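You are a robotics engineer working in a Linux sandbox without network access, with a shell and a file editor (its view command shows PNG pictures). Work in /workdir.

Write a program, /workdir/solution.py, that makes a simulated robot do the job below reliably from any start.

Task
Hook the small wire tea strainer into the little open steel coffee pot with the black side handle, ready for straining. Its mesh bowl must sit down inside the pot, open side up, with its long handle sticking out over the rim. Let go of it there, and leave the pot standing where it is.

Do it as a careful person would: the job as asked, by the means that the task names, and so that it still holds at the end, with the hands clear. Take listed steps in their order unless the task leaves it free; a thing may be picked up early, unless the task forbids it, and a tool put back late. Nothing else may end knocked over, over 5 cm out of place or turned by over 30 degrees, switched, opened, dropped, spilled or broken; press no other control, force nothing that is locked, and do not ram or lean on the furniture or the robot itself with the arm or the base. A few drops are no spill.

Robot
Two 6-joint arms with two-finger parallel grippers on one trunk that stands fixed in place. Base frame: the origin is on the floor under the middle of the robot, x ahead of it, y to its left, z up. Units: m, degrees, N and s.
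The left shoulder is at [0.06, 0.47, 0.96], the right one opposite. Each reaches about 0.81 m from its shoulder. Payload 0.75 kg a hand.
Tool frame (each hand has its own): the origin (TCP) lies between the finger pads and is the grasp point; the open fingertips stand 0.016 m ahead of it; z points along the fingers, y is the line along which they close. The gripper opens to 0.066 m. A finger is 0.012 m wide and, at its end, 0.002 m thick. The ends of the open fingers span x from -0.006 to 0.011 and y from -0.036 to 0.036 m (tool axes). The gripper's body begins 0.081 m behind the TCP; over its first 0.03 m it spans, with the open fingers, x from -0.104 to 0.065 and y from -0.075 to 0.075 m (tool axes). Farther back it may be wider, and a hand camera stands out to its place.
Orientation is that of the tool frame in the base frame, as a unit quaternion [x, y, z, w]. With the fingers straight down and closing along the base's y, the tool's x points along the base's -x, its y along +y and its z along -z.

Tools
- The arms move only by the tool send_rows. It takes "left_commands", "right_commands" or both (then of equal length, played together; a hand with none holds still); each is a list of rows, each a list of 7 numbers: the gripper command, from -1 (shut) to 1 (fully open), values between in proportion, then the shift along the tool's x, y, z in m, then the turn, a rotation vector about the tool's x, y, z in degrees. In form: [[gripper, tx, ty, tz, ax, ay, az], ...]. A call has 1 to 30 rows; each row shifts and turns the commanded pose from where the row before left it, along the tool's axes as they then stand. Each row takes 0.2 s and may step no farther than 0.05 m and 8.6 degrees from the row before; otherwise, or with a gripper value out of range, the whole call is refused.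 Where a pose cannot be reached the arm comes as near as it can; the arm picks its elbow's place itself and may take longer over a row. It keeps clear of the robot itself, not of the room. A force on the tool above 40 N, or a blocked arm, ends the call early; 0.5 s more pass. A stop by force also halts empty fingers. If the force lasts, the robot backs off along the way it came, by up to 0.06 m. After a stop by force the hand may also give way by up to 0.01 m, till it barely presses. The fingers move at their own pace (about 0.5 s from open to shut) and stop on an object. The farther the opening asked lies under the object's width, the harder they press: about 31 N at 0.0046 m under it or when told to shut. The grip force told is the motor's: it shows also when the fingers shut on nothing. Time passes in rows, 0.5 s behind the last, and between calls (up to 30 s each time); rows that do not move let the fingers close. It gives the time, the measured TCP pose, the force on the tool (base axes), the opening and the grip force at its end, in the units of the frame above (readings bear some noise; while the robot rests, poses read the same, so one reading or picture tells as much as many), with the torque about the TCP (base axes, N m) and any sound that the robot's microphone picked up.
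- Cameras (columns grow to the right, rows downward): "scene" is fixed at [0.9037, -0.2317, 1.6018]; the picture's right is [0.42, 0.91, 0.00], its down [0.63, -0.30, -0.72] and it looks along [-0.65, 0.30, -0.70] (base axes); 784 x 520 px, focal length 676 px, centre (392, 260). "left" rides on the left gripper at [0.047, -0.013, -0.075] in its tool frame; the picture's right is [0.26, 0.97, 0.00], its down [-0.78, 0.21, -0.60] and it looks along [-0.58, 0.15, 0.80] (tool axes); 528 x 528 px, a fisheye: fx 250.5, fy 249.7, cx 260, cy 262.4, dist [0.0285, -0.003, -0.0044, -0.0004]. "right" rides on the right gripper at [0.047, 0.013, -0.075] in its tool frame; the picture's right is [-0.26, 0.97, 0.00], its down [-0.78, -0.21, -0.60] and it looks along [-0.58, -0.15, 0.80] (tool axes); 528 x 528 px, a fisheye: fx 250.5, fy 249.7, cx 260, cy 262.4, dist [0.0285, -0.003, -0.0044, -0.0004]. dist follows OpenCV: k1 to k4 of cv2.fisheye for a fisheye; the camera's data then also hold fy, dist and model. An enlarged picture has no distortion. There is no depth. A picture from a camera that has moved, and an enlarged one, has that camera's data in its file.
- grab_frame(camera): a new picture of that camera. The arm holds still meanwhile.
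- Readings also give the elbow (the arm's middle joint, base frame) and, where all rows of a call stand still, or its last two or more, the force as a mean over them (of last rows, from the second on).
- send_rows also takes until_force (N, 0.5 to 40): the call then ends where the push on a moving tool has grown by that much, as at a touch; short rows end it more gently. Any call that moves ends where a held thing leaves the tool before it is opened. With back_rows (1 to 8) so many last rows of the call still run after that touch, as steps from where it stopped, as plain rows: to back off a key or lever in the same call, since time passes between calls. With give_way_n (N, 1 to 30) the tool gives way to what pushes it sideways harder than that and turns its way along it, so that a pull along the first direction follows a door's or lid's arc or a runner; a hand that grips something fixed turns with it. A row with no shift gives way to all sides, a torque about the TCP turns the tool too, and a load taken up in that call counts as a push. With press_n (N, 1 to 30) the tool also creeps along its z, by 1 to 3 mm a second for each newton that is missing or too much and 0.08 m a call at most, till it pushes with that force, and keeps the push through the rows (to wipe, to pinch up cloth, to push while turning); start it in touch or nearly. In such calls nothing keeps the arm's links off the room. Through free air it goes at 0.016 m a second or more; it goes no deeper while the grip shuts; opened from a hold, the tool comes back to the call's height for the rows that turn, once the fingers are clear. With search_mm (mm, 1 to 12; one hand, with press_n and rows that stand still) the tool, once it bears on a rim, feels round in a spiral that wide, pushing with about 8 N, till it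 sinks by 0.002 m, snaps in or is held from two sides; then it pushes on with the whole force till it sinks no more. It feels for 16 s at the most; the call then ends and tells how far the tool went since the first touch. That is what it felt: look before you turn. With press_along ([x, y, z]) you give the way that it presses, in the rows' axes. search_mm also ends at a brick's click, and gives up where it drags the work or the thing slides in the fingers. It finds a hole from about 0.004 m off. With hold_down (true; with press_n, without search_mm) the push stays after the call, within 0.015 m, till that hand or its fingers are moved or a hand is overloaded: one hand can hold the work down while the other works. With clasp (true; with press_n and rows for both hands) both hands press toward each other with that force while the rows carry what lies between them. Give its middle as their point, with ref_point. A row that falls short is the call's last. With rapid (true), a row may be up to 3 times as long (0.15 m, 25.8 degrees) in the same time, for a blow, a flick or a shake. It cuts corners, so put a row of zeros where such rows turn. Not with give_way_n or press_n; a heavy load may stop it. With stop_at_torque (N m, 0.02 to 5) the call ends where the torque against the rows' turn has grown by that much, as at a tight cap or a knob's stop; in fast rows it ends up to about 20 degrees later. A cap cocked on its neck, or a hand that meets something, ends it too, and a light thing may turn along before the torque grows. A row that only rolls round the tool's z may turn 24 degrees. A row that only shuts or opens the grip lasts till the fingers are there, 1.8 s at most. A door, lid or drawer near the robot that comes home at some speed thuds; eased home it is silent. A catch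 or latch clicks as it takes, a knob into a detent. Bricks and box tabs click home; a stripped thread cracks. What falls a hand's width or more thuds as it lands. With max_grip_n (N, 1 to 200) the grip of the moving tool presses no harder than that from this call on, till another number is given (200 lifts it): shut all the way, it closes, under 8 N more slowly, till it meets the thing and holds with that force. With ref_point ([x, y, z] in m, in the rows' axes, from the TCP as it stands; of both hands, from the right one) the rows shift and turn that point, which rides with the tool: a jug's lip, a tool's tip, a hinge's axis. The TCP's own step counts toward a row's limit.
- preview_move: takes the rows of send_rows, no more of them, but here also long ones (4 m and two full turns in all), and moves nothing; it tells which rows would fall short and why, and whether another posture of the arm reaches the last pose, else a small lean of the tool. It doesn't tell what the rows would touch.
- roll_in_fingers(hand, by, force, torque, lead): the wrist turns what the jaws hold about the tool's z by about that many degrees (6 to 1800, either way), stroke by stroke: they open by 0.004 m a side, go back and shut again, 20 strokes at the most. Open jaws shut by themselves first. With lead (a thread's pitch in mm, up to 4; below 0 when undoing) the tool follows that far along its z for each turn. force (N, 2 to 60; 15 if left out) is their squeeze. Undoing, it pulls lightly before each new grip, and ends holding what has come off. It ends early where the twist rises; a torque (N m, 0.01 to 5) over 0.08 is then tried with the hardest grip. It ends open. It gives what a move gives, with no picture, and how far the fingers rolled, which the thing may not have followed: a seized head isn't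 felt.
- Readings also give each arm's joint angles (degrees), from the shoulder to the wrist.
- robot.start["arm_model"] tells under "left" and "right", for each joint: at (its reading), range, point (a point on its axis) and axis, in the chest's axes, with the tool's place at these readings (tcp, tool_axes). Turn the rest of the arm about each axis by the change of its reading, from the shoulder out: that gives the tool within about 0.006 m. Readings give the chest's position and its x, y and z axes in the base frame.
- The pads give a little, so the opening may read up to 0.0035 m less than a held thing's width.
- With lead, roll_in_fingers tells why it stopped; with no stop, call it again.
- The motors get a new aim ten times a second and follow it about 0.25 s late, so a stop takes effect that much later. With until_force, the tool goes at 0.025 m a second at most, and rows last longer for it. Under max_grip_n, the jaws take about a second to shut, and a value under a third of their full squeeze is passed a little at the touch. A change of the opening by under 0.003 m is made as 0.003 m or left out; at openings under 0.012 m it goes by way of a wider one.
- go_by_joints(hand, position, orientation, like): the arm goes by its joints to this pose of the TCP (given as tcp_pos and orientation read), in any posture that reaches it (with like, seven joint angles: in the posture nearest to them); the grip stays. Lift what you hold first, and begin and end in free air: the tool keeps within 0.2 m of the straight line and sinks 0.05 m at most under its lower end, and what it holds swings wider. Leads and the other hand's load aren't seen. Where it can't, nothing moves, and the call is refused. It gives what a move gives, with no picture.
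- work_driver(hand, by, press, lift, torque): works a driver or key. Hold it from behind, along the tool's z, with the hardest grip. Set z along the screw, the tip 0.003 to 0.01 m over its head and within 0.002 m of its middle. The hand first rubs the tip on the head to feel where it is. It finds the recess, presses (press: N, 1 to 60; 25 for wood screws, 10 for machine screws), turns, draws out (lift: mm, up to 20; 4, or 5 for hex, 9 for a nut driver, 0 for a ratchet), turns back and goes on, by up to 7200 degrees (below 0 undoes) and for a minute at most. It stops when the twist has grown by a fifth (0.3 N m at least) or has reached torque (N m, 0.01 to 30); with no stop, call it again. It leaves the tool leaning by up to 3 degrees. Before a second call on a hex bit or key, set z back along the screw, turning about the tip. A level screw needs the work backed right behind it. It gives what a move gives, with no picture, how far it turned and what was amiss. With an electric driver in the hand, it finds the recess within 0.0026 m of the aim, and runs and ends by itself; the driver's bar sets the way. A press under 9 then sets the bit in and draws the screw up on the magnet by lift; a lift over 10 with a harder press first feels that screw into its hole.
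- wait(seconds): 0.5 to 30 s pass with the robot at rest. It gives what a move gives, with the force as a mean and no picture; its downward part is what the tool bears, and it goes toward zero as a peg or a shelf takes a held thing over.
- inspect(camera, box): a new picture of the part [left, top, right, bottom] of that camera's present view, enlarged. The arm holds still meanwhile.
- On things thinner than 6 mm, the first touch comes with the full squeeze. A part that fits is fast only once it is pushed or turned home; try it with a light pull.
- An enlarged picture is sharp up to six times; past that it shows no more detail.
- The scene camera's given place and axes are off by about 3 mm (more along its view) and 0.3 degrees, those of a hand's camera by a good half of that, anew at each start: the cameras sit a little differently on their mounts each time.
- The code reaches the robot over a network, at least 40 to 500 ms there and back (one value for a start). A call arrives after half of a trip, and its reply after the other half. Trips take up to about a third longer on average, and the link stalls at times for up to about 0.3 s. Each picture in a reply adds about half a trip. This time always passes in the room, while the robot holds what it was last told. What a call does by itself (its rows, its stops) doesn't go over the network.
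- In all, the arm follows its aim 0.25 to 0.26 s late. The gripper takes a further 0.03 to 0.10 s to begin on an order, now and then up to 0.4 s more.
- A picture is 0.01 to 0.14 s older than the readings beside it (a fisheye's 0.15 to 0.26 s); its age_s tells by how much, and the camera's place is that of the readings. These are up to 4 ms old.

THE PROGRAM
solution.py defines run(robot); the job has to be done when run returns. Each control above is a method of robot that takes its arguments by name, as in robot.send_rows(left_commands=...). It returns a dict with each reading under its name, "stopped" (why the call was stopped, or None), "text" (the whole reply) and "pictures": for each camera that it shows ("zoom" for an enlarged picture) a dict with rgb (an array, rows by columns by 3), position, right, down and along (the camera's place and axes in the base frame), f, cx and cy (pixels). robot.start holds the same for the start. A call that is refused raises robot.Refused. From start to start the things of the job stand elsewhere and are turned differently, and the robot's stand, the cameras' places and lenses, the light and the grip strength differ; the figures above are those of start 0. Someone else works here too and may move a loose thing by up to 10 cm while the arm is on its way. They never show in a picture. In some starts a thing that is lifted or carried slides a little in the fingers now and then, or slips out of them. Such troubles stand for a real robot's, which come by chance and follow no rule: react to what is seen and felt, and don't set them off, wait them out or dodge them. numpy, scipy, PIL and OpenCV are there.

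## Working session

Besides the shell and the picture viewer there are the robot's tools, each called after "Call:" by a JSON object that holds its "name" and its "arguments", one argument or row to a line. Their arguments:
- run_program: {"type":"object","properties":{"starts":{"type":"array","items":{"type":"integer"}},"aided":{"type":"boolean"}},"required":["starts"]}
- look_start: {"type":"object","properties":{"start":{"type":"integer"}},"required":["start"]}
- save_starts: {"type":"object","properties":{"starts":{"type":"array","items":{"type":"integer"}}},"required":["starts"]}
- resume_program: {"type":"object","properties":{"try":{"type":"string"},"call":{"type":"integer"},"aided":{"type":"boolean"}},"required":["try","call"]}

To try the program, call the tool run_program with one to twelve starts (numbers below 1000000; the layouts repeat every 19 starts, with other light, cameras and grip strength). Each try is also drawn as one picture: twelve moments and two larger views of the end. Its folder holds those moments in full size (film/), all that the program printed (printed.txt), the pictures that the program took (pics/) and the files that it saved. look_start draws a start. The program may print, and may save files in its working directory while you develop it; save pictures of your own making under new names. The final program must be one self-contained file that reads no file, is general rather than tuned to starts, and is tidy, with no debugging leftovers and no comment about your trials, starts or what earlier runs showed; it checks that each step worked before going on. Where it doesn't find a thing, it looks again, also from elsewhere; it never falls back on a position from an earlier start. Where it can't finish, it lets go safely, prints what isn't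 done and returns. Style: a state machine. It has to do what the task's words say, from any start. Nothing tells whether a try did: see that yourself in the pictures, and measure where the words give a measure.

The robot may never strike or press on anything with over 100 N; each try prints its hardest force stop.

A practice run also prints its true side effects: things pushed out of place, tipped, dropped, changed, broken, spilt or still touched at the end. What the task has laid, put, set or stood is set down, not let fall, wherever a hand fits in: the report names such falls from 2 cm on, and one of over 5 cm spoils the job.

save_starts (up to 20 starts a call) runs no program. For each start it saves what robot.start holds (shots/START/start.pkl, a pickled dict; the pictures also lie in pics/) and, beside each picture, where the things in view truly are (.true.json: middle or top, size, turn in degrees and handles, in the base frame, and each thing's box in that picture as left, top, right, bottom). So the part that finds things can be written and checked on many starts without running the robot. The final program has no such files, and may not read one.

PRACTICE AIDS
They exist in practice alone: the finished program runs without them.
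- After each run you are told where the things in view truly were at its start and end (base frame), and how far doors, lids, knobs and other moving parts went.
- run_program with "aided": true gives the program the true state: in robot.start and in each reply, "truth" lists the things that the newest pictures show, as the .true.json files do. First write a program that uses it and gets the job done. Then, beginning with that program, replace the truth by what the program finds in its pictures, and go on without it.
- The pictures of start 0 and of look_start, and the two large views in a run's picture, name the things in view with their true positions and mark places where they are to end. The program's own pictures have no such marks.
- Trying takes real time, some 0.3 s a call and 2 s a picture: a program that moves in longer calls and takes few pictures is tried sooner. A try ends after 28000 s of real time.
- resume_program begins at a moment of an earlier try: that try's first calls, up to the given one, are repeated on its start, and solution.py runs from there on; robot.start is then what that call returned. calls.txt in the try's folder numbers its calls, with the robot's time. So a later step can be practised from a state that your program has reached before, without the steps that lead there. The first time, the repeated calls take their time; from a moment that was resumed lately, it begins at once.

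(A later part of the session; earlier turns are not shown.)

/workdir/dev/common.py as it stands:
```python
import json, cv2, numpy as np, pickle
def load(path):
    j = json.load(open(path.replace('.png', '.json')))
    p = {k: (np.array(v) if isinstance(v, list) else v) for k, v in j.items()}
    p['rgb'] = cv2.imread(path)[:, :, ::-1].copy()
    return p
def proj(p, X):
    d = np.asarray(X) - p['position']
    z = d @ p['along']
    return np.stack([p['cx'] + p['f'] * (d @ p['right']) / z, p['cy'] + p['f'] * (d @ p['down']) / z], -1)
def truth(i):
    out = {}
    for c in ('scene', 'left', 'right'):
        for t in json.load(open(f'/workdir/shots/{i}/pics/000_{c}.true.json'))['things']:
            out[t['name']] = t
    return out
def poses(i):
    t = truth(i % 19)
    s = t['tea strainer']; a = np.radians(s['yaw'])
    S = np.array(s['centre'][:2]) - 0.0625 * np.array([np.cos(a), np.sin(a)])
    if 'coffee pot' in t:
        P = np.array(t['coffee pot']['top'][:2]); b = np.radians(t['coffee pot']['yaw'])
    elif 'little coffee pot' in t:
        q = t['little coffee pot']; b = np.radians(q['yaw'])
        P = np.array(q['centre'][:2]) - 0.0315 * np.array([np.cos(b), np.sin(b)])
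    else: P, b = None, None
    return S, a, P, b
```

```bash
cd /workdir/dev; cat > reach.py <<'EOF'
from common import *
from scipy.spatial.transform import Rotation as Rot
def Rz(a): c, s = np.cos(a), np.sin(a); return np.array([[c, -s, 0], [s, c, 0], [0, 0, 1]])
def Ry(a): c, s = np.cos(a), np.sin(a); return np.array([[c, 0, s], [0, 1, 0], [-s, 0, c]])
def Rx(a): c, s = np.cos(a), np.sin(a); return np.array([[1, 0, 0], [0, c, -s], [0, s, c]])
L1, L2, OFF = np.hypot(.3, .06), .3, np.arctan2(.06, .3)
def ik(side, p, R):
    sg = 1 if side == 'left' else -1
    w = p - 0.2 * R[:, 2] - [0.06, 0.47 * sg, 0.96]
    d = np.linalg.norm(w)
    if d > L1 + L2: return d, None
    az = np.arctan2(w[1], w[0])
    bend = np.arccos((d * d - L1 * L1 - L2 * L2) / (2 * L1 * L2))
    q2 = np.arctan2(np.hypot(w[0], w[1]), w[2]) - np.arctan2(L2 * np.sin(bend), L1 + L2 * np.cos(bend)) - OFF
    q4 = bend + OFF
    M = (Rz(az) @ Ry(q2 + q4)).T @ R
    q6 = np.arccos(np.clip(M[2, 2], -1, 1)); q5 = np.arctan2(M[1, 2], M[0, 2]); q7 = np.arctan2(M[2, 1], -M[2, 0])
    return d, np.degrees([-sg * az, q2, 0, q4, -sg * q5, q6, -sg * q7])
def grasp(C, yaw, z, d, th, flip, roll=0):
    R = Rz(yaw) @ Rx(np.radians(roll)) @ Ry(np.radians(th)) @ np.diag([1, -1, -1]) @ Rz(np.pi * flip)
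    return np.array([C[0] + d * np.cos(yaw), C[1] + d * np.sin(yaw), z]), R
def ok(side, p, R, lim=0.59):
    d, q = ik(side, p, R)
    return q is not None and d < lim and q[1] < 67 and 12 < q[5] < 122 and abs(q[6]) < 168 and abs(q[4]) < 120
if __name__ == '__main__':
    print(ik('left', np.array([0.4569, 0.1359, 1.0702]), Rot.from_quat([-0.001, 1.0, 0.0, 0.001]).as_matrix()))
    for i in range(19):
        S, a, P, b = poses(i)
        if P is None: P, b = np.array([0.56, -0.15]), -2.0
        print(i, S.round(3), round(np.degrees(a)), P.round(3), round(np.degrees(b)))
        for side in ('left', 'right'):
            line = ''
            for th in (-45, -30, -15, 0, 15, 30, 45, 60):
                pk = any(all(ok(side, *grasp(S, a, z, 0.09, th, f)) for z in (0.93, 1.0)) for f in (0, 1))
                pl = [y for y in range(0, 360, 10) if np.cos(np.radians(y) - b) < 0.75 and any(all(ok(side, *grasp(P, np.radians(y), z, 0.09, th, f)) for z in (0.945, 1.02)) for f in (0, 1))]
                line += f" {th}:{'P' if pk else '-'}{len(pl):<2d}"
            print('    ', side[0], line)
EOF
python3 reach.py
```

```text
(np.float64(0.6042012245557604), array([ 4.01182914e+01,  4.34986145e+01,  0.00000000e+00,  1.99964401e+01,
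       -8.25463600e-02,  1.16417366e+02,  4.01961010e+01]))
0 [0.572 0.092] 155 [ 0.481 -0.117] 86
     l  -45:-0  -30:-0  -15:-0  0:-0  15:P0  30:P2  45:P4  60:P4 
     r  -45:-11 -30:-5  -15:-13 0:-15 15:-15 30:-15 45:-14 60:-14
1 [0.445 0.241] 95 [0.437 0.039] -2
     l  -45:P7  -30:P0  -15:P0  0:P11 15:P13 30:P14 45:P14 60:P12
     r  -45:-0  -30:-0  -15:-0  0:-0  15:-8  30:-10 45:-12 60:-11
2 [0.584 0.082] 154 [ 0.512 -0.153] 105
     l  -45:-0  -30:-0  -15:-0  0:-0  15:P0  30:P0  45:P0  60:P1 
     r  -45:-12 -30:-0  -15:-12 0:-14 15:-14 30:-15 45:-15 60:-13
3 [0.624 0.101] 141 [ 0.438 -0.034] -95
     l  -45:-0  -30:-0  -15:-0  0:-0  15:P8  30:P11 45:P12 60:-11
     r  -45:-13 -30:-0  -15:-0  0:-5  15:-6  30:-7  45:-7  60:-6 
4 [0.43  0.231] 28 [ 0.528 -0.02 ] -48
     l  -45:P0  -30:P0  -15:P0  0:P0  15:P0  30:-8  45:-10 60:-9 
     r  -45:-0  -30:-0  -15:-0  0:-0  15:-6  30:-10 45:-11 60:-9 
5 [0.53  0.094] 88 [ 0.448 -0.029] -46
     l  -45:-0  -30:-0  -15:-0  0:-0  15:P8  30:P11 45:P12 60:P11
     r  -45:-9  -30:-0  -15:-0  0:-9  15:-11 30:-11 45:-12 60:-10
6 [0.452 0.142] 20 [ 0.441 -0.041] -92
     l  -45:P0  -30:P0  -15:P0  0:-0  15:-8  30:-10 45:-12 60:-10
     r  -45:-13 -30:-0  -15:-0  0:-5  15:-6  30:-7  45:-7  60:-6 
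7 [0.516 0.263] 86 [ 0.47  -0.124] 166
     l  -45:P0  -30:P0  -15:P0  0:P0  15:P0  30:P2  45:P4  60:P4 
     r  -45:-19 -30:-21 -15:-10 0:-10 15:-10 30:-10 45:-9  60:-7 
8 [0.584 0.338] 161 [ 0.56 -0.15] -115
     l  -45:-0  -30:-0  -15:P0  0:P0  15:P0  30:P0  45:-0  60:-4 
     r  -45:-8  -30:-0  -15:-0  0:-3  15:-5  30:-6  45:-6  60:-6 
9 [0.61  0.113] 76 [ 0.528 -0.045] -162
     l  -45:-0  -30:-0  -15:-0  0:-0  15:-0  30:-5  45:-7  60:-5 
     r  -45:-0  -30:-0  -15:-0  0:-0  15:-3  30:-4  45:-5  60:-5 
10 [0.527 0.223] -167 [ 0.498 -0.1  ] 176
     l  -45:-0  -30:P0  -15:P0  0:P0  15:P0  30:P3  45:P5  60:P3 
     r  -45:-13 -30:-0  -15:-0  0:-6  15:-7  30:-8  45:-7  60:-6 
11 [0.542 0.183] 147 [ 0.607 -0.083] -128
     l  -45:-0  -30:-0  -15:P0  0:P0  15:P0  30:P0  45:-2  60:-4 
     r  -45:-0  -30:-0  -15:-0  0:-0  15:-0  30:-2  45:-3  60:-4 
12 [0.565 0.271] 136 [0.457 0.039] -134
     l  -45:-10 -30:-0  -15:P0  0:P10 15:P11 30:P12 45:P12 60:P11
     r  -45:-0  -30:-0  -15:-0  0:-0  15:-0  30:-2  45:-3  60:-4 
13 [0.606 0.226] -100 [ 0.522 -0.161] -37
     l  -45:-0  -30:-0  -15:-0  0:-0  15:-0  30:-0  45:-2  60:-5 
     r  -45:-11 -30:-0  -15:-10 0:-14 15:-14 30:-15 45:-14 60:-13
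14 [0.569 0.129] 109 [ 0.518 -0.087] 114
     l  -45:-0  -30:-0  -15:-0  0:-0  15:P0  30:P0  45:P1  60:P2 
     r  -45:-7  -30:-0  -15:-0  0:-7  15:-11 30:-13 45:-13 60:-11
15 [0.606 0.079] 115 [ 0.484 -0.061] 160
     l  -45:-0  -30:-0  -15:-0  0:-0  15:-0  30:P2  45:P4  60:P4 
     r  -45:-10 -30:-0  -15:-0  0:-6  15:-8  30:-9  45:-9  60:-7 
16 [0.474 0.075] 79 [ 0.586 -0.045] -85
     l  -45:-0  -30:-0  -15:-0  0:P0  15:P0  30:P0  45:P6  60:P6 
     r  -45:-0  -30:-0  -15:-0  0:-0  15:-0  30:-6  45:-7  60:-6 
17 [0.588 0.182] -146 [ 0.543 -0.104] 86
     l  -45:-0  -30:-0  -15:-0  0:-0  15:-0  30:P0  45:P3  60:P3 
     r  -45:-0  -30:-0  -15:-0  0:-6  15:-11 30:-12 45:-13 60:-12
18 [0.61  0.156] 108 [ 0.549 -0.02 ] -40
     l  -45:-0  -30:-0  -15:-0  0:-0  15:P0  30:P6  45:P10 60:P8 
     r  -45:-0  -30:-0  -15:-0  0:-0  15:-4  30:-9  45:-10 60:-9 
```

```bash
cd /workdir/dev; cat > rect.py <<'EOF'
from common import *
off = {1: (-3.76, .59), 5: (2.97, 1.24), 9: (-3.53, -8.66), 11: (1.78, 2.74), 14: (-1.59, 1.87), 18: (1.89, -.73)}
tiles = []
for i in (1, 5, 11, 14):
    S, a, P, b = poses(i)
    p = load(f'../runs/003_start{i}/pics/002_zoom.png')
    c = S + np.array(off[i]) / 1e3
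    x, y = np.meshgrid(np.arange(-45, 175, 1 / 6) / 1e3, np.arange(-20, 20, 1 / 6) / 1e3)
    X = np.stack([c[0] + x * np.cos(a) - y * np.sin(a), c[1] + x * np.sin(a) + y * np.cos(a), 0.931 + 0 * x], -1)
    u = proj(p, X).astype(np.float32)
    im = cv2.remap(p['rgb'][:, :, ::-1], u[..., 0], u[..., 1], cv2.INTER_CUBIC).copy()
    for gx in range(-40, 171, 10):
        for gy in range(-15, 16, 5):
            cv2.circle(im, ((gx + 45) * 6, (gy + 20) * 6), 1, (0, 0, 255) if gy and gx % 50 else (0, 255, 0), -1)
    tiles.append(im)
cv2.imwrite('/tmp/a.png', np.vstack(tiles))
a=[cv2.imread(f'../runs/003_start{i}/pics/004_zoom.png') for i in (5,9,11,14)]
cv2.imwrite('/tmp/b.png',np.vstack([np.hstack(a[:2]),np.hstack(a[2:])]))
EOF
python3 rect.py
```

```text
(no output)
```

View /tmp/a.png

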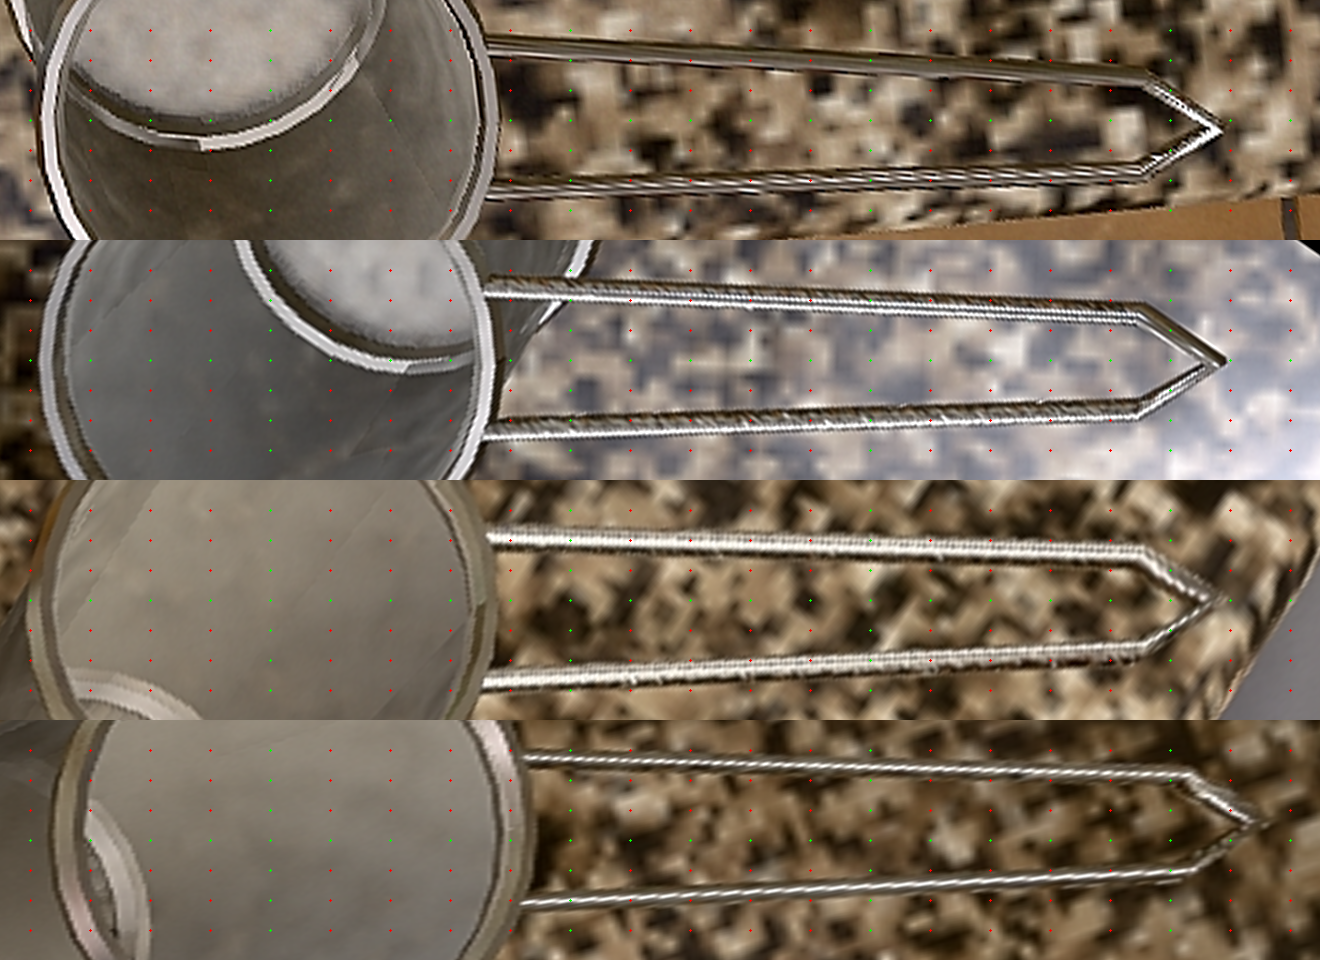

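```bash
cd /workdir/dev; cat > polar.py <<'EOF'
from common import *
from scipy.optimize import minimize
from scipy.ndimage import map_coordinates
def grad(p, s=1.0):
    g = np.log(p['rgb'].astype(np.float32).mean(2) + 20)
    a = cv2.GaussianBlur(g, (0, 0), s) - cv2.GaussianBlur(g, (0, 0), 2 * s)
    return cv2.Sobel(a, -1, 1, 0) / 8, cv2.Sobel(a, -1, 0, 1) / 8
def strip(p, c, R, offs, N=360):
    t = np.linspace(0, 2 * np.pi, N, endpoint=False) + np.arctan2(*(p['position'] - c)[[1, 0]])
    X = np.stack([c[0] + R * np.cos(t), c[1] + R * np.sin(t), c[2] + 0 * t], 1)
    u = proj(p, X); T = np.roll(u, -1, 0) - np.roll(u, 1, 0); n = T[:, ::-1] * [1, -1]; n /= np.linalg.norm(n, axis=1)[:, None]
    n *= np.sign(((u - u.mean(0)) * n).sum())
    k = p['f'] / ((X - p['position']) @ p['along'])
    return u[None] + offs[:, None, None] * (k[:, None] * n)[None], n
def score(p, G, c, R, rt):
    q, n = strip(p, c, R, np.linspace(-rt, rt, 9), 120)
    e = np.abs(map_coordinates(G[0], [q[..., 1], q[..., 0]], order=1) * n[:, 0] + map_coordinates(G[1], [q[..., 1], q[..., 0]], order=1) * n[:, 1])
    return np.tanh(e / 0.015).mean()
rows = []
for i in (1, 5, 9, 11, 14, 18):
    S, a, P, b = poses(i); tiles = []
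    for name, k, C, z, R, rt in (('s', '001', S, 0.931, 0.036, 0.002), ('s', '001', S, 0.882, 0.032, 0.002), ('p', '003', P, 0.9445, 0.039, 0.0012)):
        p = load(f'../runs/003_start{i}/pics/{k}_zoom.png'); G = grad(p, 0.8)
        best = max(((score(p, G, np.array([C[0] + dx, C[1] + dy, z]), R, rt), dx, dy) for dx in np.arange(-.011, .0111, .001) for dy in np.arange(-.011, .0111, .001)))
        x = np.array([best[1], best[2], R]) * 1000
        x = minimize(lambda x: -score(p, G, np.array([C[0] + x[0] / 1e3, C[1] + x[1] / 1e3, z]), x[2] / 1e3, rt), x, method='Nelder-Mead', options=dict(initial_simplex=np.vstack([x, x + 0.4 * np.eye(3)]))).x
        print(i, name, z, x.round(2))
        q, n = strip(p, np.array([C[0] + x[0] / 1e3, C[1] + x[1] / 1e3, z]), R, np.arange(7, -7, -0.1) / 1e3, 500)
        q = q.astype(np.float32)
        im = cv2.remap(p['rgb'][:, :, ::-1], q[..., 0], q[..., 1], cv2.INTER_CUBIC).copy()
        for yy in (50, 70, 90): im[yy, ::10] = (0, 0, 255)
        tiles.append(cv2.copyMakeBorder(im, 2, 2, 2, 2, 0))
    rows.append(np.hstack(tiles))
cv2.imwrite('/tmp/a.png', np.vstack(rows))
EOF
python3 polar.py
```

```text
1 s 0.931 [-2.99  0.57 36.4 ]
1 s 0.882 [-2.41  1.38 32.14]
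1 p 0.9445 [-1.95 -0.29 39.36]
5 s 0.931 [ 2.75  0.7  36.46]
5 s 0.882 [ 3.18  1.42 32.61]
5 p 0.9445 [ 5.17  1.81 39.44]
9 s 0.931 [-1.27 -8.38 36.45]
9 s 0.882 [-2.69 -8.86 32.81]
9 p 0.9445 [-1.12 -7.07 39.81]
11 s 0.931 [ 1.990e+00 -2.000e-02  3.649e+01]
11 s 0.882 [ 0.05  1.89 31.96]
11 p 0.9445 [ 2.53 -2.63 40.38]
14 s 0.931 [-1.62  5.18 36.62]
14 s 0.882 [-3.82  6.11 32.06]
14 p 0.9445 [-1.71  1.01 40.08]
18 s 0.931 [ 0.11  1.99 36.08]
18 s 0.882 [-0.46  0.52 32.31]
18 p 0.9445 [-2.000e-02 -6.800e-01  4.007e+01]
```

View /tmp/a.png

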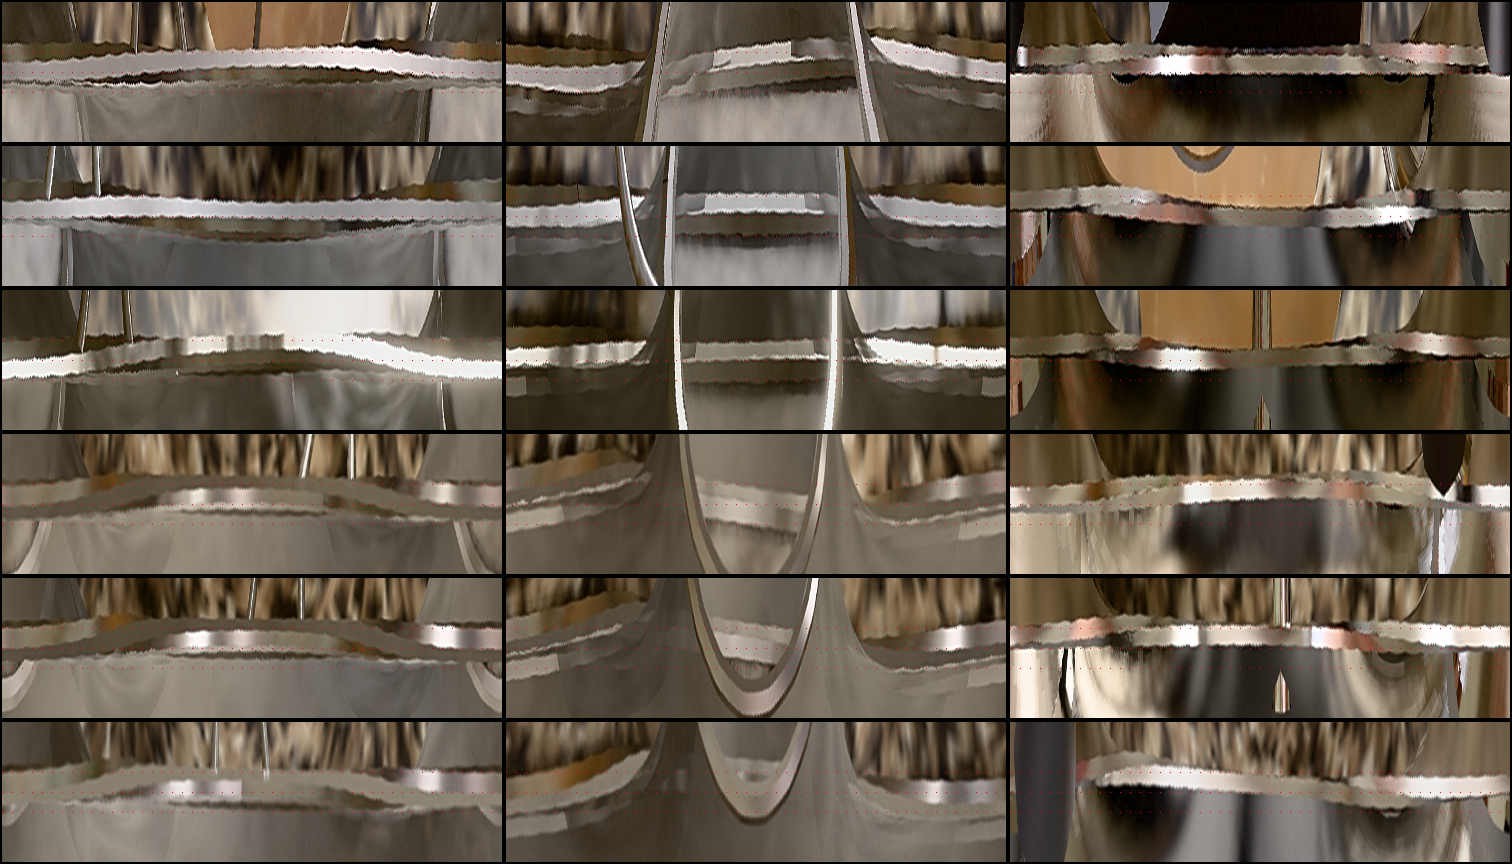

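View /tmp/b.png

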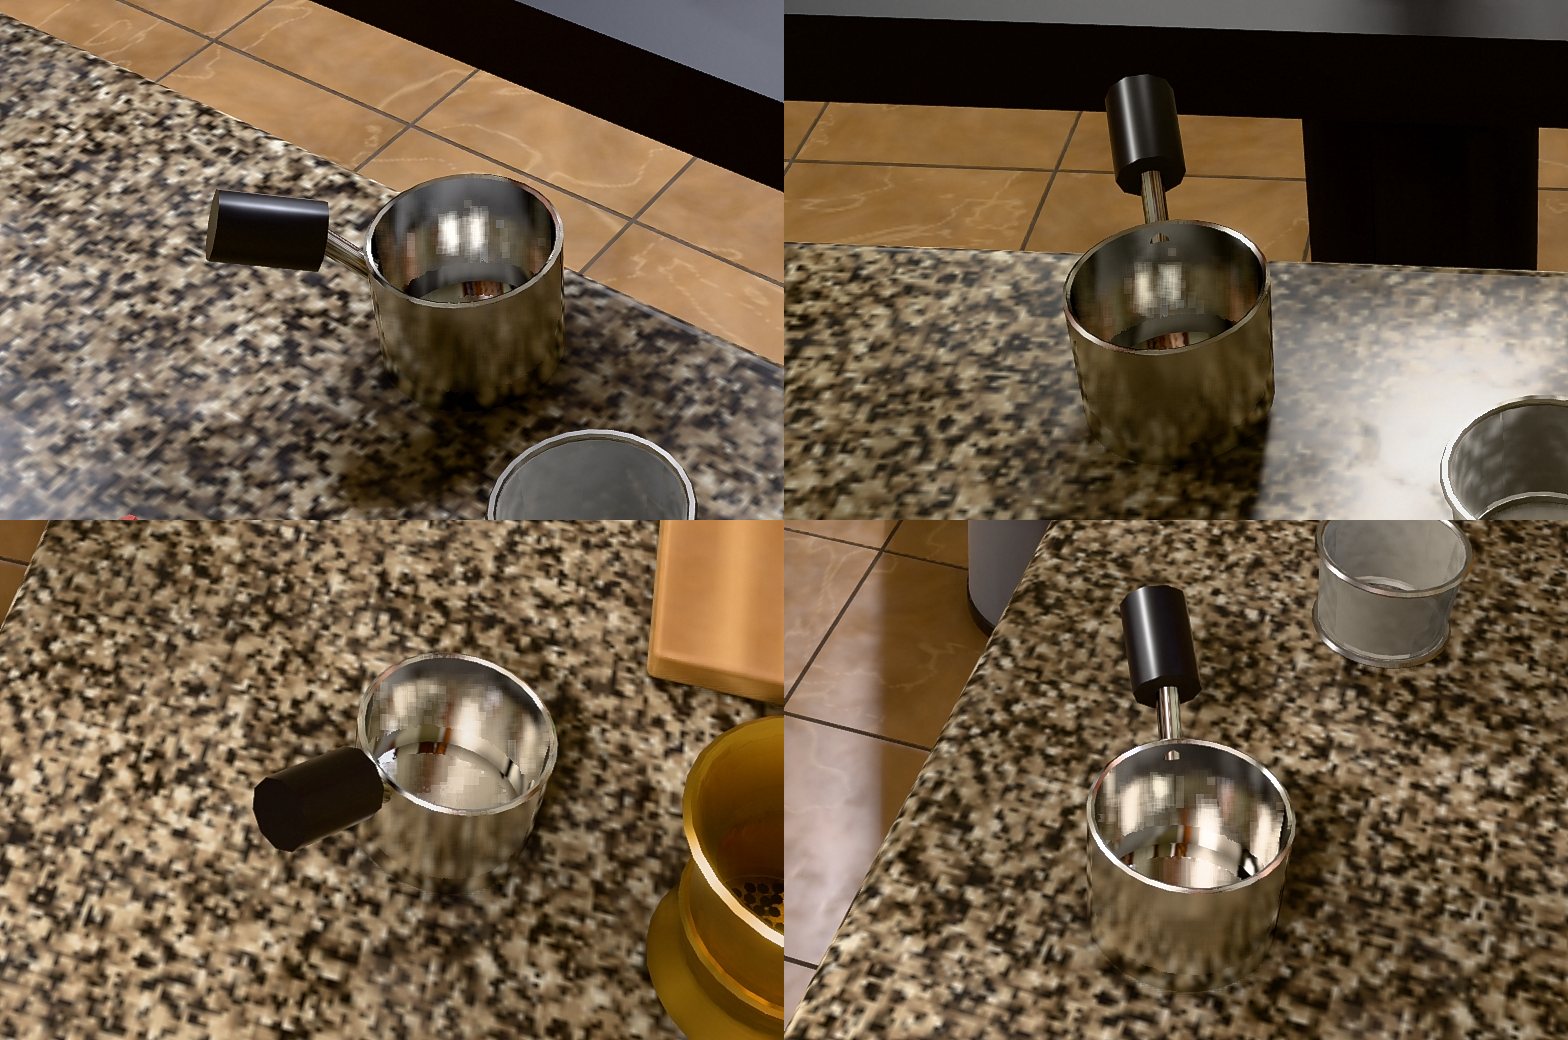

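```bash
cd /workdir/dev; cat > exp_base.py <<'EOF'
import numpy as np
from scipy.spatial.transform import Rotation as Rot
from reach import Rx, Ry, Rz, grasp, ik
def fk(side, q):
    sg = 1 if side == 'left' else -1
    q = np.radians(q)
    A = Rz(-sg * q[0]) @ Ry(q[1]); B = A @ Ry(q[3]); R = B @ Rz(-sg * q[4]) @ Ry(q[5]) @ Rz(-sg * q[6])
    return np.array([0.06, 0.47 * sg, 0.96]) + A @ [0.06, 0, 0.3] + 0.3 * B[:, 2] + 0.2 * R[:, 2], R
class Hand:
    def __init__(s, robot, side):
        s.robot, s.side, s.grip = robot, side, 1.0
        s.read(robot.start); s.cp, s.cR = s.p.copy(), s.R.copy()
    def read(s, r):
        s.r = r
        s.p = np.array(r[s.side + '_tcp_pos']); s.R = Rot.from_quat(r[s.side + '_orientation']).as_matrix(); s.q = np.array(r[s.side + '_joint angles'])
    def send(s, poses, **kw):
        rows = []
        for p, R in poses:
            rows.append([s.grip, *(s.cR.T @ (p - s.cp)), *Rot.from_matrix(s.cR.T @ R).as_rotvec(degrees=True)]); s.cp, s.cR = p, R
        for k in range(0, len(rows), 30):
            s.read(s.robot.send_rows(**{s.side + '_commands': [[float(v) for v in r] for r in rows[k:k + 30]]}, **kw))
        return s.r
    def line(s, p, R, step=0.02, **kw):
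        w = Rot.from_matrix(s.cR.T @ R).as_rotvec(); n = int(max(np.linalg.norm(p - s.cp) / step, np.degrees(np.linalg.norm(w)) / 6)) + 1
        return s.send([(s.cp + (p - s.cp) * k / n, s.cR @ Rot.from_rotvec(w * k / n).as_matrix()) for k in range(1, n + 1)], **kw)
    def joints(s, p, R):
        q0, q1 = ik(s.side, s.cp, s.cR)[1], ik(s.side, p, R)[1]
        n = int(max(np.linalg.norm(p - s.cp) / 0.025, np.abs(q1 - q0).max() / 4)) + 2
        return s.send([fk(s.side, q0 + (q1 - q0) * k / n) for k in range(1, n + 1)])
    def hold(s, n, **kw): return s.send([(s.cp, s.cR)] * n, **kw)
    def log(s, tag):
        r = s.r
        print(tag, r['clock'], 'err mm', ((s.p - s.cp) * 1e3).round(1), 'deg', Rot.from_matrix(s.R @ s.cR.T).as_rotvec(degrees=True).round(1), 'p', s.p, 'F', r[s.side + '_contact_force'], 'open', r[s.side + '_opening'], r[s.side + '_finger_force'], r['stopped'], 'q', s.q)
def zoom(robot, X, half):
    p = robot.start['pictures']['scene']
    d = np.array(X) - p['position']; z = d @ p['along']
    u, v = p['cx'] + p['f'] * d @ p['right'] / z, p['cy'] + p['f'] * d @ p['down'] / z
    h = half * p['f'] / z; w = h * 784 / 520
    u = np.clip(u, w, 784 - w); v = np.clip(v, h, 520 - h)
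    return robot.inspect(camera='scene', box=[int(u - w), int(v - h), int(u + w), int(v + h)])
def tpose(truth):
    tr = {t['name']: t for t in truth}
    s = tr['tea strainer']; a = np.radians(s['yaw'])
    S = np.array(s['centre'][:2]) - 0.0625 * np.array([np.cos(a), np.sin(a)])
    q = tr['little coffee pot']; b = np.radians(q['yaw'])
    return S, a, np.array(q['centre'][:2]) - 0.0315 * np.array([np.cos(b), np.sin(b)]), b
EOF
cd ..; cat > solution.py <<'EOF'
import sys; sys.path.insert(0, '/workdir/dev')
from exp_base import *
def run(robot):
    S, a, P, b = tpose(robot.start['truth'])
    h = Hand(robot, 'left')
    def st(r): print('   truth', [t for t in r.get('truth', []) if t['name'] in ('tea strainer',)])
    th, d = 40, 0.09
    p, R = grasp(S, a, 0.931, d, th, 1)
    print(ik('left', p, R))
    h.joints(p + [0, 0, 0.07], R); h.log('pre')
    for k in range(2): h.hold(2); h.log('hold')
    robot.grab_frame(camera='left'); robot.inspect(camera='left', box=[110, 60, 410, 360])
    for ax in range(3):
        for sg in (1, 1, 1, 1, -1, -1, -1, -1):
            h.line(h.cp + sg * 0.002 * np.eye(3)[ax], h.cR); h.log(f'step {ax} {sg}')
    h.line(p + [0, 0, 0.03], R); h.log('near')
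    robot.grab_frame(camera='left')
    h.line(p, R, 0.01); h.log('at')
    robot.grab_frame(camera='left'); zoom(robot, [*S, 0.93], 0.12)
    h.grip = -1; h.hold(5); h.log('shut')
    st(robot.grab_frame(camera='left')); zoom(robot, [*S, 0.93], 0.12)
    h.line(p + [0, 0, 0.08], R, 0.01); h.log('up')
    st(robot.grab_frame(camera='left')); st(zoom(robot, [*S, 1.0], 0.12))
    y = np.arctan2(0.47 - P[1], 0.06 - P[0])
    p, R = grasp(P, y, 0.931 + 0.08, d, th, 1)
    h.line(p, R); h.log('over')
    st(robot.grab_frame(camera='left')); robot.inspect(camera='left', box=[130, 80, 390, 340]); st(zoom(robot, [*P, 0.96], 0.09))
    robot.grab_frame(camera='right'); robot.grab_frame(camera='scene')
    h.grip = -1; r = robot.wait(seconds=10); st(robot.grab_frame(camera='scene'))
EOF
```

```text
(no output)
```

Call:
{"name": "run_program", "arguments": {
  "starts": [1],
  "aided": true
}}

```text
start 1: the program crashed; ended at 0 s after 1 calls; force stops 0; side effects: none; picture: runs/004_start1/film.png
truly, at the start (base frame, m): tea strainer middle [0.44, 0.303, 0.906], turned 95.0 degrees; coffee pot top [0.437, 0.039, 0.884], turned -2.0 degrees; little coffee pot middle [0.468, 0.038, 0.931], turned -2.0 degrees
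truly, at the end (base frame, m): tea strainer middle [0.44, 0.303, 0.906], turned 95.0 degrees; coffee pot top [0.437, 0.039, 0.884], turned -2.0 degrees; little coffee pot middle [0.468, 0.038, 0.931], turned -2.0 degrees
(np.float64(0.38705159265843575), array([  1.8034027 ,  10.34497511,   0.        , 111.91758218,
        46.43201154,  61.7509716 ,  72.39827476]))
Traceback (most recent call last):
  File "solution.py", line 10, in run
    h.joints(p + [0, 0, 0.07], R); h.log('pre')
    ~~~~~~~~^^^^^^^^^^^^^^^^^^^^^
  File "/workdir/dev/exp_base.py", line 29, in joints
    return s.send([fk(s.side, q0 + (q1 - q0) * k / n) for k in range(1, n + 1)])
           ~~~~~~^^^^^^^^^^^^^^^^^^^^^^^^^^^^^^^^^^^^^^^^^^^^^^^^^^^^^^^^^^^^^^^
  File "/workdir/dev/exp_base.py", line 21, in send
    s.read(s.robot.send_rows(**{s.side + '_commands': [[float(v) for v in r] for r in rows[k:k + 30]]}, **kw))
           ~~~~~~~~~~~~~~~~~^^^^^^^^^^^^^^^^^^^^^^^^^^^^^^^^^^^^^^^^^^^^^^^^^^^^^^^^^^^^^^^^^^^^^^^^^^^^^^^^^
Refused: row 11 steps farther than a row can; nothing moved
```

```bash
cd /workdir; python3 - <<'EOF'
s=open('dev/exp_base.py').read()
s=s.replace("""            rows.append([s.grip, *(s.cR.T @ (p - s.cp)), *Rot.from_matrix(s.cR.T @ R).as_rotvec(degrees=True)]); s.cp, s.cR = p, R
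""","""            w = Rot.from_matrix(s.cR.T @ R).as_rotvec(degrees=True); n = int(max(np.linalg.norm(w) / 8, np.linalg.norm(p - s.cp) / 0.045)) + 1
            for k in range(n):
                rows.append([s.grip, *((s.cR @ Rot.from_rotvec(w * k / n, degrees=True).as_matrix()).T @ (p - s.cp) / n), *(w / n)])
            s.cp, s.cR = p, R
""")
open('dev/exp_base.py','w').write(s)
s=open('solution.py').read().replace('th, 1)','th, 0)')
open('solution.py','w').write(s)
EOF
```

```text
(no output)
```

Call:
{"name": "run_program", "arguments": {
  "starts": [1],
  "aided": true
}}

```text
start 1: the program ran to its end; ended at 52 s after 49 calls; force stops 0; side effects: tea strainer is still touched; picture: runs/005_start1/film.png
truly, at the start (base frame, m): tea strainer middle [0.44, 0.303, 0.906], turned 95.0 degrees; coffee pot top [0.437, 0.039, 0.884], turned -2.0 degrees; little coffee pot middle [0.468, 0.038, 0.931], turned -2.0 degrees
truly, at the end (base frame, m): tea strainer middle [0.393, 0.088, 0.985], turned 130.0 degrees; coffee pot top [0.437, 0.039, 0.884], turned -2.0 degrees; little coffee pot middle [0.468, 0.038, 0.931], turned -2.0 degrees; nutcracker lever middle [0.74, 0.234, 1.054], turned to -49.9 degrees (shut -50.0, open 18.0); lever nutcracker middle [0.74, 0.21, 0.916], turned -90.0 degrees; brass mortar middle [0.75, -0.07, 0.931], turned -90.0 degrees; cutlery drawer middle [0.589, 0.348, 0.72], slid to 0.0 (shut 0.0, open 0.35); brass pestle middle [0.8, 0.02, 0.972], turned -90.0 degrees
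truly, parts that move: nutcracker lever turns from -50 (shut) to 18 (open) degrees: -49.9 at the start, -49.9 to -49.9 on the way, -49.9 at the end; cutlery drawer slides from 0 (shut) to 350 (open) mm: 0 at the start, 0 to 0 on the way, 0 at the end; spoon drawer slides from 0 (shut) to 350 (open) mm: 0 at the start, 0 to 0 on the way, 0 at the end
 1.6   5.7   0.  104.5  42.8  71.8 -97.4]
step 2 -1 27.3 err mm [ 0.2  0.3 -9.6] deg [-0.4  1.6  0.1] p [0.4378 0.3307 0.9974] F [0.3, 0.2, -6.6] open 0.0659 0.0 None q [  1.6   5.7   0.  104.4  42.8  71.8 -97.4]
step 2 -1 28.1 err mm [ 0.3  0.3 -7.4] deg [-0.5  1.4 -0. ] p [0.4379 0.3307 0.9976] F [5.8, -0.2, -2.4] open 0.0659 0.1 None q [  1.6   5.6   0.  104.4  42.8  71.8 -97.6]
step 2 -1 28.9 err mm [ 0.7  0.4 -5.4] deg [-0.5  1.1 -0.1] p [0.4383 0.3308 0.9976] F [8.4, 0.1, 0.7] open 0.0659 0.1 None q [  1.6   5.6   0.  104.4  42.8  71.6 -97.9]
step 2 -1 29.6 err mm [ 1.5  0.5 -3.8] deg [-0.4  0.9  0. ] p [0.4391 0.3309 0.9972] F [12.3, 0.3, 4.1] open 0.0659 0.1 None q [  1.6   5.6   0.  104.5  42.8  71.3 -98. ]
near 30.8 err mm [1.1 0.4 5.8] deg [-0.4 -0.5 -0.2] p [0.4387 0.3308 0.9668] F [1.8, 1.1, 6.2] open 0.0659 0.1 None q [   1.6    7.3    0.   108.7   44.7   66.1 -103.4]
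at 32.3 err mm [ 1.5 -0.3  5.4] deg [-0.4 -0.5 -0.2] p [0.4391 0.3301 0.9364] F [2.3, 0.9, 6.2] open 0.0659 0.0 None q [   1.7   10.     0.   111.4   46.7   62.3 -107.7]
shut 34.5 err mm [ 1.3 -0.6  4.7] deg [-0.5 -0.3 -0.1] p [0.4389 0.3298 0.9357] F [-2.1, 0.7, 4.0] open 0.0234 32.6 None q [   1.7   10.2    0.   111.5   46.9   62.2 -107.8]
   truth [{'name': 'tea strainer', 'centre': [0.441, 0.303, 0.906], 'size': [0.197, 0.072, 0.053], 'yaw': 95.0, 'tilt': 0, 'foot_top_z': [0.879, 0.933]}]
up 37.1 err mm [ -0.5  -0.3 -12.9] deg [-0.5  1.7  0.1] p [0.4371 0.3301 0.9981] F [-1.1, -0.9, -10.8] open 0.0234 33.6 None q [  1.7   5.6   0.  104.4  42.7  71.9 -97.2]
   truth [{'name': 'tea strainer', 'centre': [0.438, 0.303, 0.969], 'size': [0.197, 0.072, 0.053], 'yaw': 95.0, 'tilt': 2, 'foot_top_z': [0.94, 0.998]}]
   truth [{'name': 'tea strainer', 'centre': [0.438, 0.303, 0.969], 'size': [0.197, 0.072, 0.053], 'yaw': 95.0, 'tilt': 2, 'foot_top_z': [0.94, 0.998]}]
over 40.5 err mm [-1.8  4.1 -0.3] deg [ 0.1  0.  -0. ] p [0.3755 0.111  1.0107] F [-8.5, 12.5, -2.3] open 0.0234 32.9 None q [ 48.6   1.1   0.  107.2   0.4  31.8  -0.6]
   truth [{'name': 'tea strainer', 'centre': [0.393, 0.09, 0.982], 'size': [0.197, 0.072, 0.053], 'yaw': 131.0, 'tilt': 1, 'foot_top_z': [0.955, 1.01]}]
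   truth [{'name': 'tea strainer', 'centre': [0.393, 0.09, 0.983], 'size': [0.197, 0.072, 0.053], 'yaw': 131.0, 'tilt': 1, 'foot_top_z': [0.956, 1.01]}]
   truth [{'name': 'tea strainer', 'centre': [0.393, 0.088, 0.985], 'size': [0.197, 0.072, 0.053], 'yaw': 130.0, 'tilt': 1, 'foot_top_z': [0.957, 1.012]}]
```

```bash
cd /workdir; cut -c1-135 runs/005_start1/printed.txt | head -28; ls runs/005_start1/pics/*.png | xargs -n1 basename | tr '\n' ' '; cat > dev/mont.py <<'EOF'
import sys, cv2, numpy as np
def mont(files, cols, out='/tmp/a.png', size=520):
    ims = []
    for f in files:
        im = cv2.imread(f) if isinstance(f, str) else f
        if im.shape[1] == 784: im = im[:, 100:684]
        k = size / max(im.shape[:2]); im = cv2.resize(im, None, fx=k, fy=k, interpolation=cv2.INTER_AREA)
        t = np.zeros((size, size, 3), np.uint8); t[:im.shape[0], :im.shape[1]] = im[:size, :size]
        if isinstance(f, str): cv2.putText(t, f.split('/')[-1], (5, size - 8), 0, 0.5, (0, 255, 255), 1)
        ims.append(t)
    while len(ims) % cols: ims.append(ims[0] * 0)
    cv2.imwrite(out, np.vstack([np.hstack(ims[k:k + cols]) for k in range(0, len(ims), cols)]))
if __name__ == '__main__': mont(sys.argv[2:], int(sys.argv[1]))
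EOF
cd runs/005_start1/pics; python3 /workdir/dev/mont.py 3 004_left.png 033_left.png 036_left.png 043_left.png 044_zoom.png 045_zoom.png
```

```text
(np.float64(0.38705159265843575), array([   1.8034027 ,   10.34497511,    0.        ,  111.91758218,
         46.43201154,   61.7509716 , -107.60172524]))
pre 8.8 err mm [-0.3 -0.7  5. ] deg [-0.3 -0.5 -0.3] p [0.4373 0.3297 1.006 ] F [2.6, 0.0, 6.9] open 0.0659 0.1 None q [  1.8   4.3   0
hold 9.7 err mm [-0.5 -0.7  4.5] deg [-0.4 -0.4 -0.4] p [0.4371 0.3297 1.0055] F [1.4, 0.0, 6.2] open 0.0659 0.1 None q [  1.8   4.3   
hold 10.7 err mm [-0.6 -0.6  4.1] deg [-0.4 -0.4 -0.4] p [0.437  0.3298 1.0051] F [1.4, -0.1, 6.7] open 0.0659 0.1 None q [  1.8   4.3 
step 0 1 11.7 err mm [-2.5 -0.6  1.7] deg [-0.5  0.  -0.4] p [0.4371 0.3298 1.0027] F [-10.6, 0.3, 0.2] open 0.0659 0.0 None q [  1.8  
step 0 1 12.5 err mm [-3.5 -0.6  0.1] deg [-0.4  0.2 -0.2] p [0.4381 0.3298 1.0011] F [-15.4, 0.1, -2.1] open 0.0659 0.1 None q [  1.8 
step 0 1 13.3 err mm [-3.1 -0.8 -0.1] deg [-0.4  0.1 -0.4] p [0.4405 0.3296 1.0009] F [-15.6, -1.0, -3.3] open 0.0659 0.1 None q [  1.8
step 0 1 14.1 err mm [-2.7 -0.5 -0.5] deg [-0.4  0.1 -0.4] p [0.4429 0.3299 1.0005] F [-14.7, -1.0, -3.6] open 0.0659 0.0 None q [  1.7
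step 0 -1 14.8 err mm [-0.5 -0.5 -0.4] deg [-0.4  0.1 -0.4] p [0.4431 0.3299 1.0006] F [-4.2, -0.4, 0.2] open 0.0659 0.0 None q [  1.7 
step 0 -1 15.6 err mm [ 1.5 -0.5 -0.4] deg [-0.4  0.1 -0.4] p [0.4431 0.3299 1.0006] F [6.6, 0.3, 2.4] open 0.0659 0.0 None q [  1.7   
step 0 -1 16.4 err mm [ 1.5 -0.5 -2.7] deg [-0.3  0.6 -0.3] p [0.4411 0.3299 0.9983] F [9.5, 0.1, 3.2] open 0.0659 0.1 None q [  1.7   
step 0 -1 17.2 err mm [ 1.6 -0.6 -4.8] deg [-0.3  0.9 -0.3] p [0.4392 0.3298 0.9962] F [12.0, -0.5, 2.0] open 0.0659 0.1 None q [  1.7 
step 1 1 18.0 err mm [ 1.6 -1.7 -5.4] deg [-0.3  0.9 -0.3] p [0.4392 0.3307 0.9956] F [13.6, -0.3, 2.2] open 0.0659 0.0 None q [  1.6  
step 1 1 18.7 err mm [ 2.  -1.7 -5.4] deg [-0.4  0.8 -0.1] p [0.4396 0.3327 0.9956] F [14.2, -1.7, 0.8] open 0.0659 0.0 None q [  1.3  
step 1 1 19.5 err mm [ 2.5 -1.2 -5.3] deg [-0.4  0.7 -0.1] p [0.4401 0.3352 0.9957] F [12.9, -1.6, 0.1] open 0.0659 0.1 None q [  0.9  
step 1 1 20.3 err mm [ 2.3 -1.4 -5.3] deg [-0.4  0.7 -0.1] p [0.4399 0.337  0.9957] F [11.2, -1.4, 0.4] open 0.0659 0.0 None q [  0.6  
step 1 -1 21.1 err mm [ 2.1  0.6 -5.4] deg [-0.4  0.7 -0.1] p [0.4397 0.337  0.9956] F [9.0, 0.1, -0.8] open 0.0659 0.1 None q [  0.6  
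step 1 -1 21.8 err mm [ 1.4  1.2 -5.3] deg [-0.4  0.8 -0.1] p [0.439  0.3356 0.9957] F [7.2, 0.5, 0.1] open 0.0659 0.1 None q [  0.9   
step 1 -1 22.6 err mm [ 1.2  0.7 -5.6] deg [-0.4  0.9 -0.2] p [0.4388 0.3331 0.9954] F [9.8, 1.0, 0.8] open 0.0659 0.1 None q [  1.2   
step 1 -1 23.4 err mm [ 0.9  1.6 -5.5] deg [-0.4  0.9 -0.2] p [0.4385 0.332  0.9955] F [13.1, 1.4, 1.1] open 0.0659 0.1 None q [  1.4  
step 2 1 24.2 err mm [ 0.8  0.8 -7.5] deg [-0.4  1.  -0. ] p [0.4384 0.3312 0.9955] F [5.0, 0.3, -2.9] open 0.0659 0.1 None q [  1.5   
step 2 1 25.0 err mm [ 0.6  0.7 -9.3] deg [-0.4  1.2  0.1] p [0.4382 0.3311 0.9957] F [0.9, 1.1, -7.3] open 0.0659 0.1 None q [  1.5   
step 2 1 25.8 err mm [ -0.2   0.4 -11. ] deg [-0.4  1.6  0.1] p [0.4374 0.3308 0.996 ] F [-0.7, 0.4, -8.8] open 0.0659 0.0 None q [  1.
step 2 1 26.6 err mm [  0.1   0.4 -11.9] deg [-0.4  1.6  0.3] p [0.4377 0.3308 0.9971] F [-1.3, -0.6, -9.3] open 0.0659 0.1 None q [  1
step 2 -1 27.3 err mm [ 0.2  0.3 -9.6] deg [-0.4  1.6  0.1] p [0.4378 0.3307 0.9974] F [0.3, 0.2, -6.6] open 0.0659 0.0 None q [  1.6  
step 2 -1 28.1 err mm [ 0.3  0.3 -7.4] deg [-0.5  1.4 -0. ] p [0.4379 0.3307 0.9976] F [5.8, -0.2, -2.4] open 0.0659 0.1 None q [  1.6 
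step 2 -1 28.9 err mm [ 0.7  0.4 -5.4] deg [-0.5  1.1 -0.1] p [0.4383 0.3308 0.9976] F [8.4, 0.1, 0.7] open 0.0659 0.1 None q [  1.6   
000_left.png 000_right.png 000_scene.png 006_left.png 007_zoom.png 037_left.png 039_left.png 040_zoom.png 043_left.png 044_zoom.png 046_left.png 047_zoom.png 050_left.png 051_zoom.png 052_zoom.png 053_right.png 054_scene.png 057_scene.png [ WARN:0@0.010] global loadsave.cpp:275 findDecoder imread_('004_left.png'): can't open/read file: check file path/integrity
Traceback (most recent call last):
  File "/workdir/dev/mont.py", line 13, in <module>
    if __name__ == '__main__': mont(sys.argv[2:], int(sys.argv[1]))
                               ~~~~^^^^^^^^^^^^^^^^^^^^^^^^^^^^^^^^
  File "/workdir/dev/mont.py", line 6, in mont
    if im.shape[1] == 784: im = im[:, 100:684]
       ^^^^^^^^
AttributeError: 'NoneType' object has no attribute 'shape'
```

```bash
cd /workdir/runs/005_start1/pics; python3 /workdir/dev/mont.py 3 006_left.png 039_left.png 043_left.png 044_zoom.png 050_left.png 051_zoom.png 052_zoom.png 053_right.png 054_scene.png
```

```text
(no output)
```

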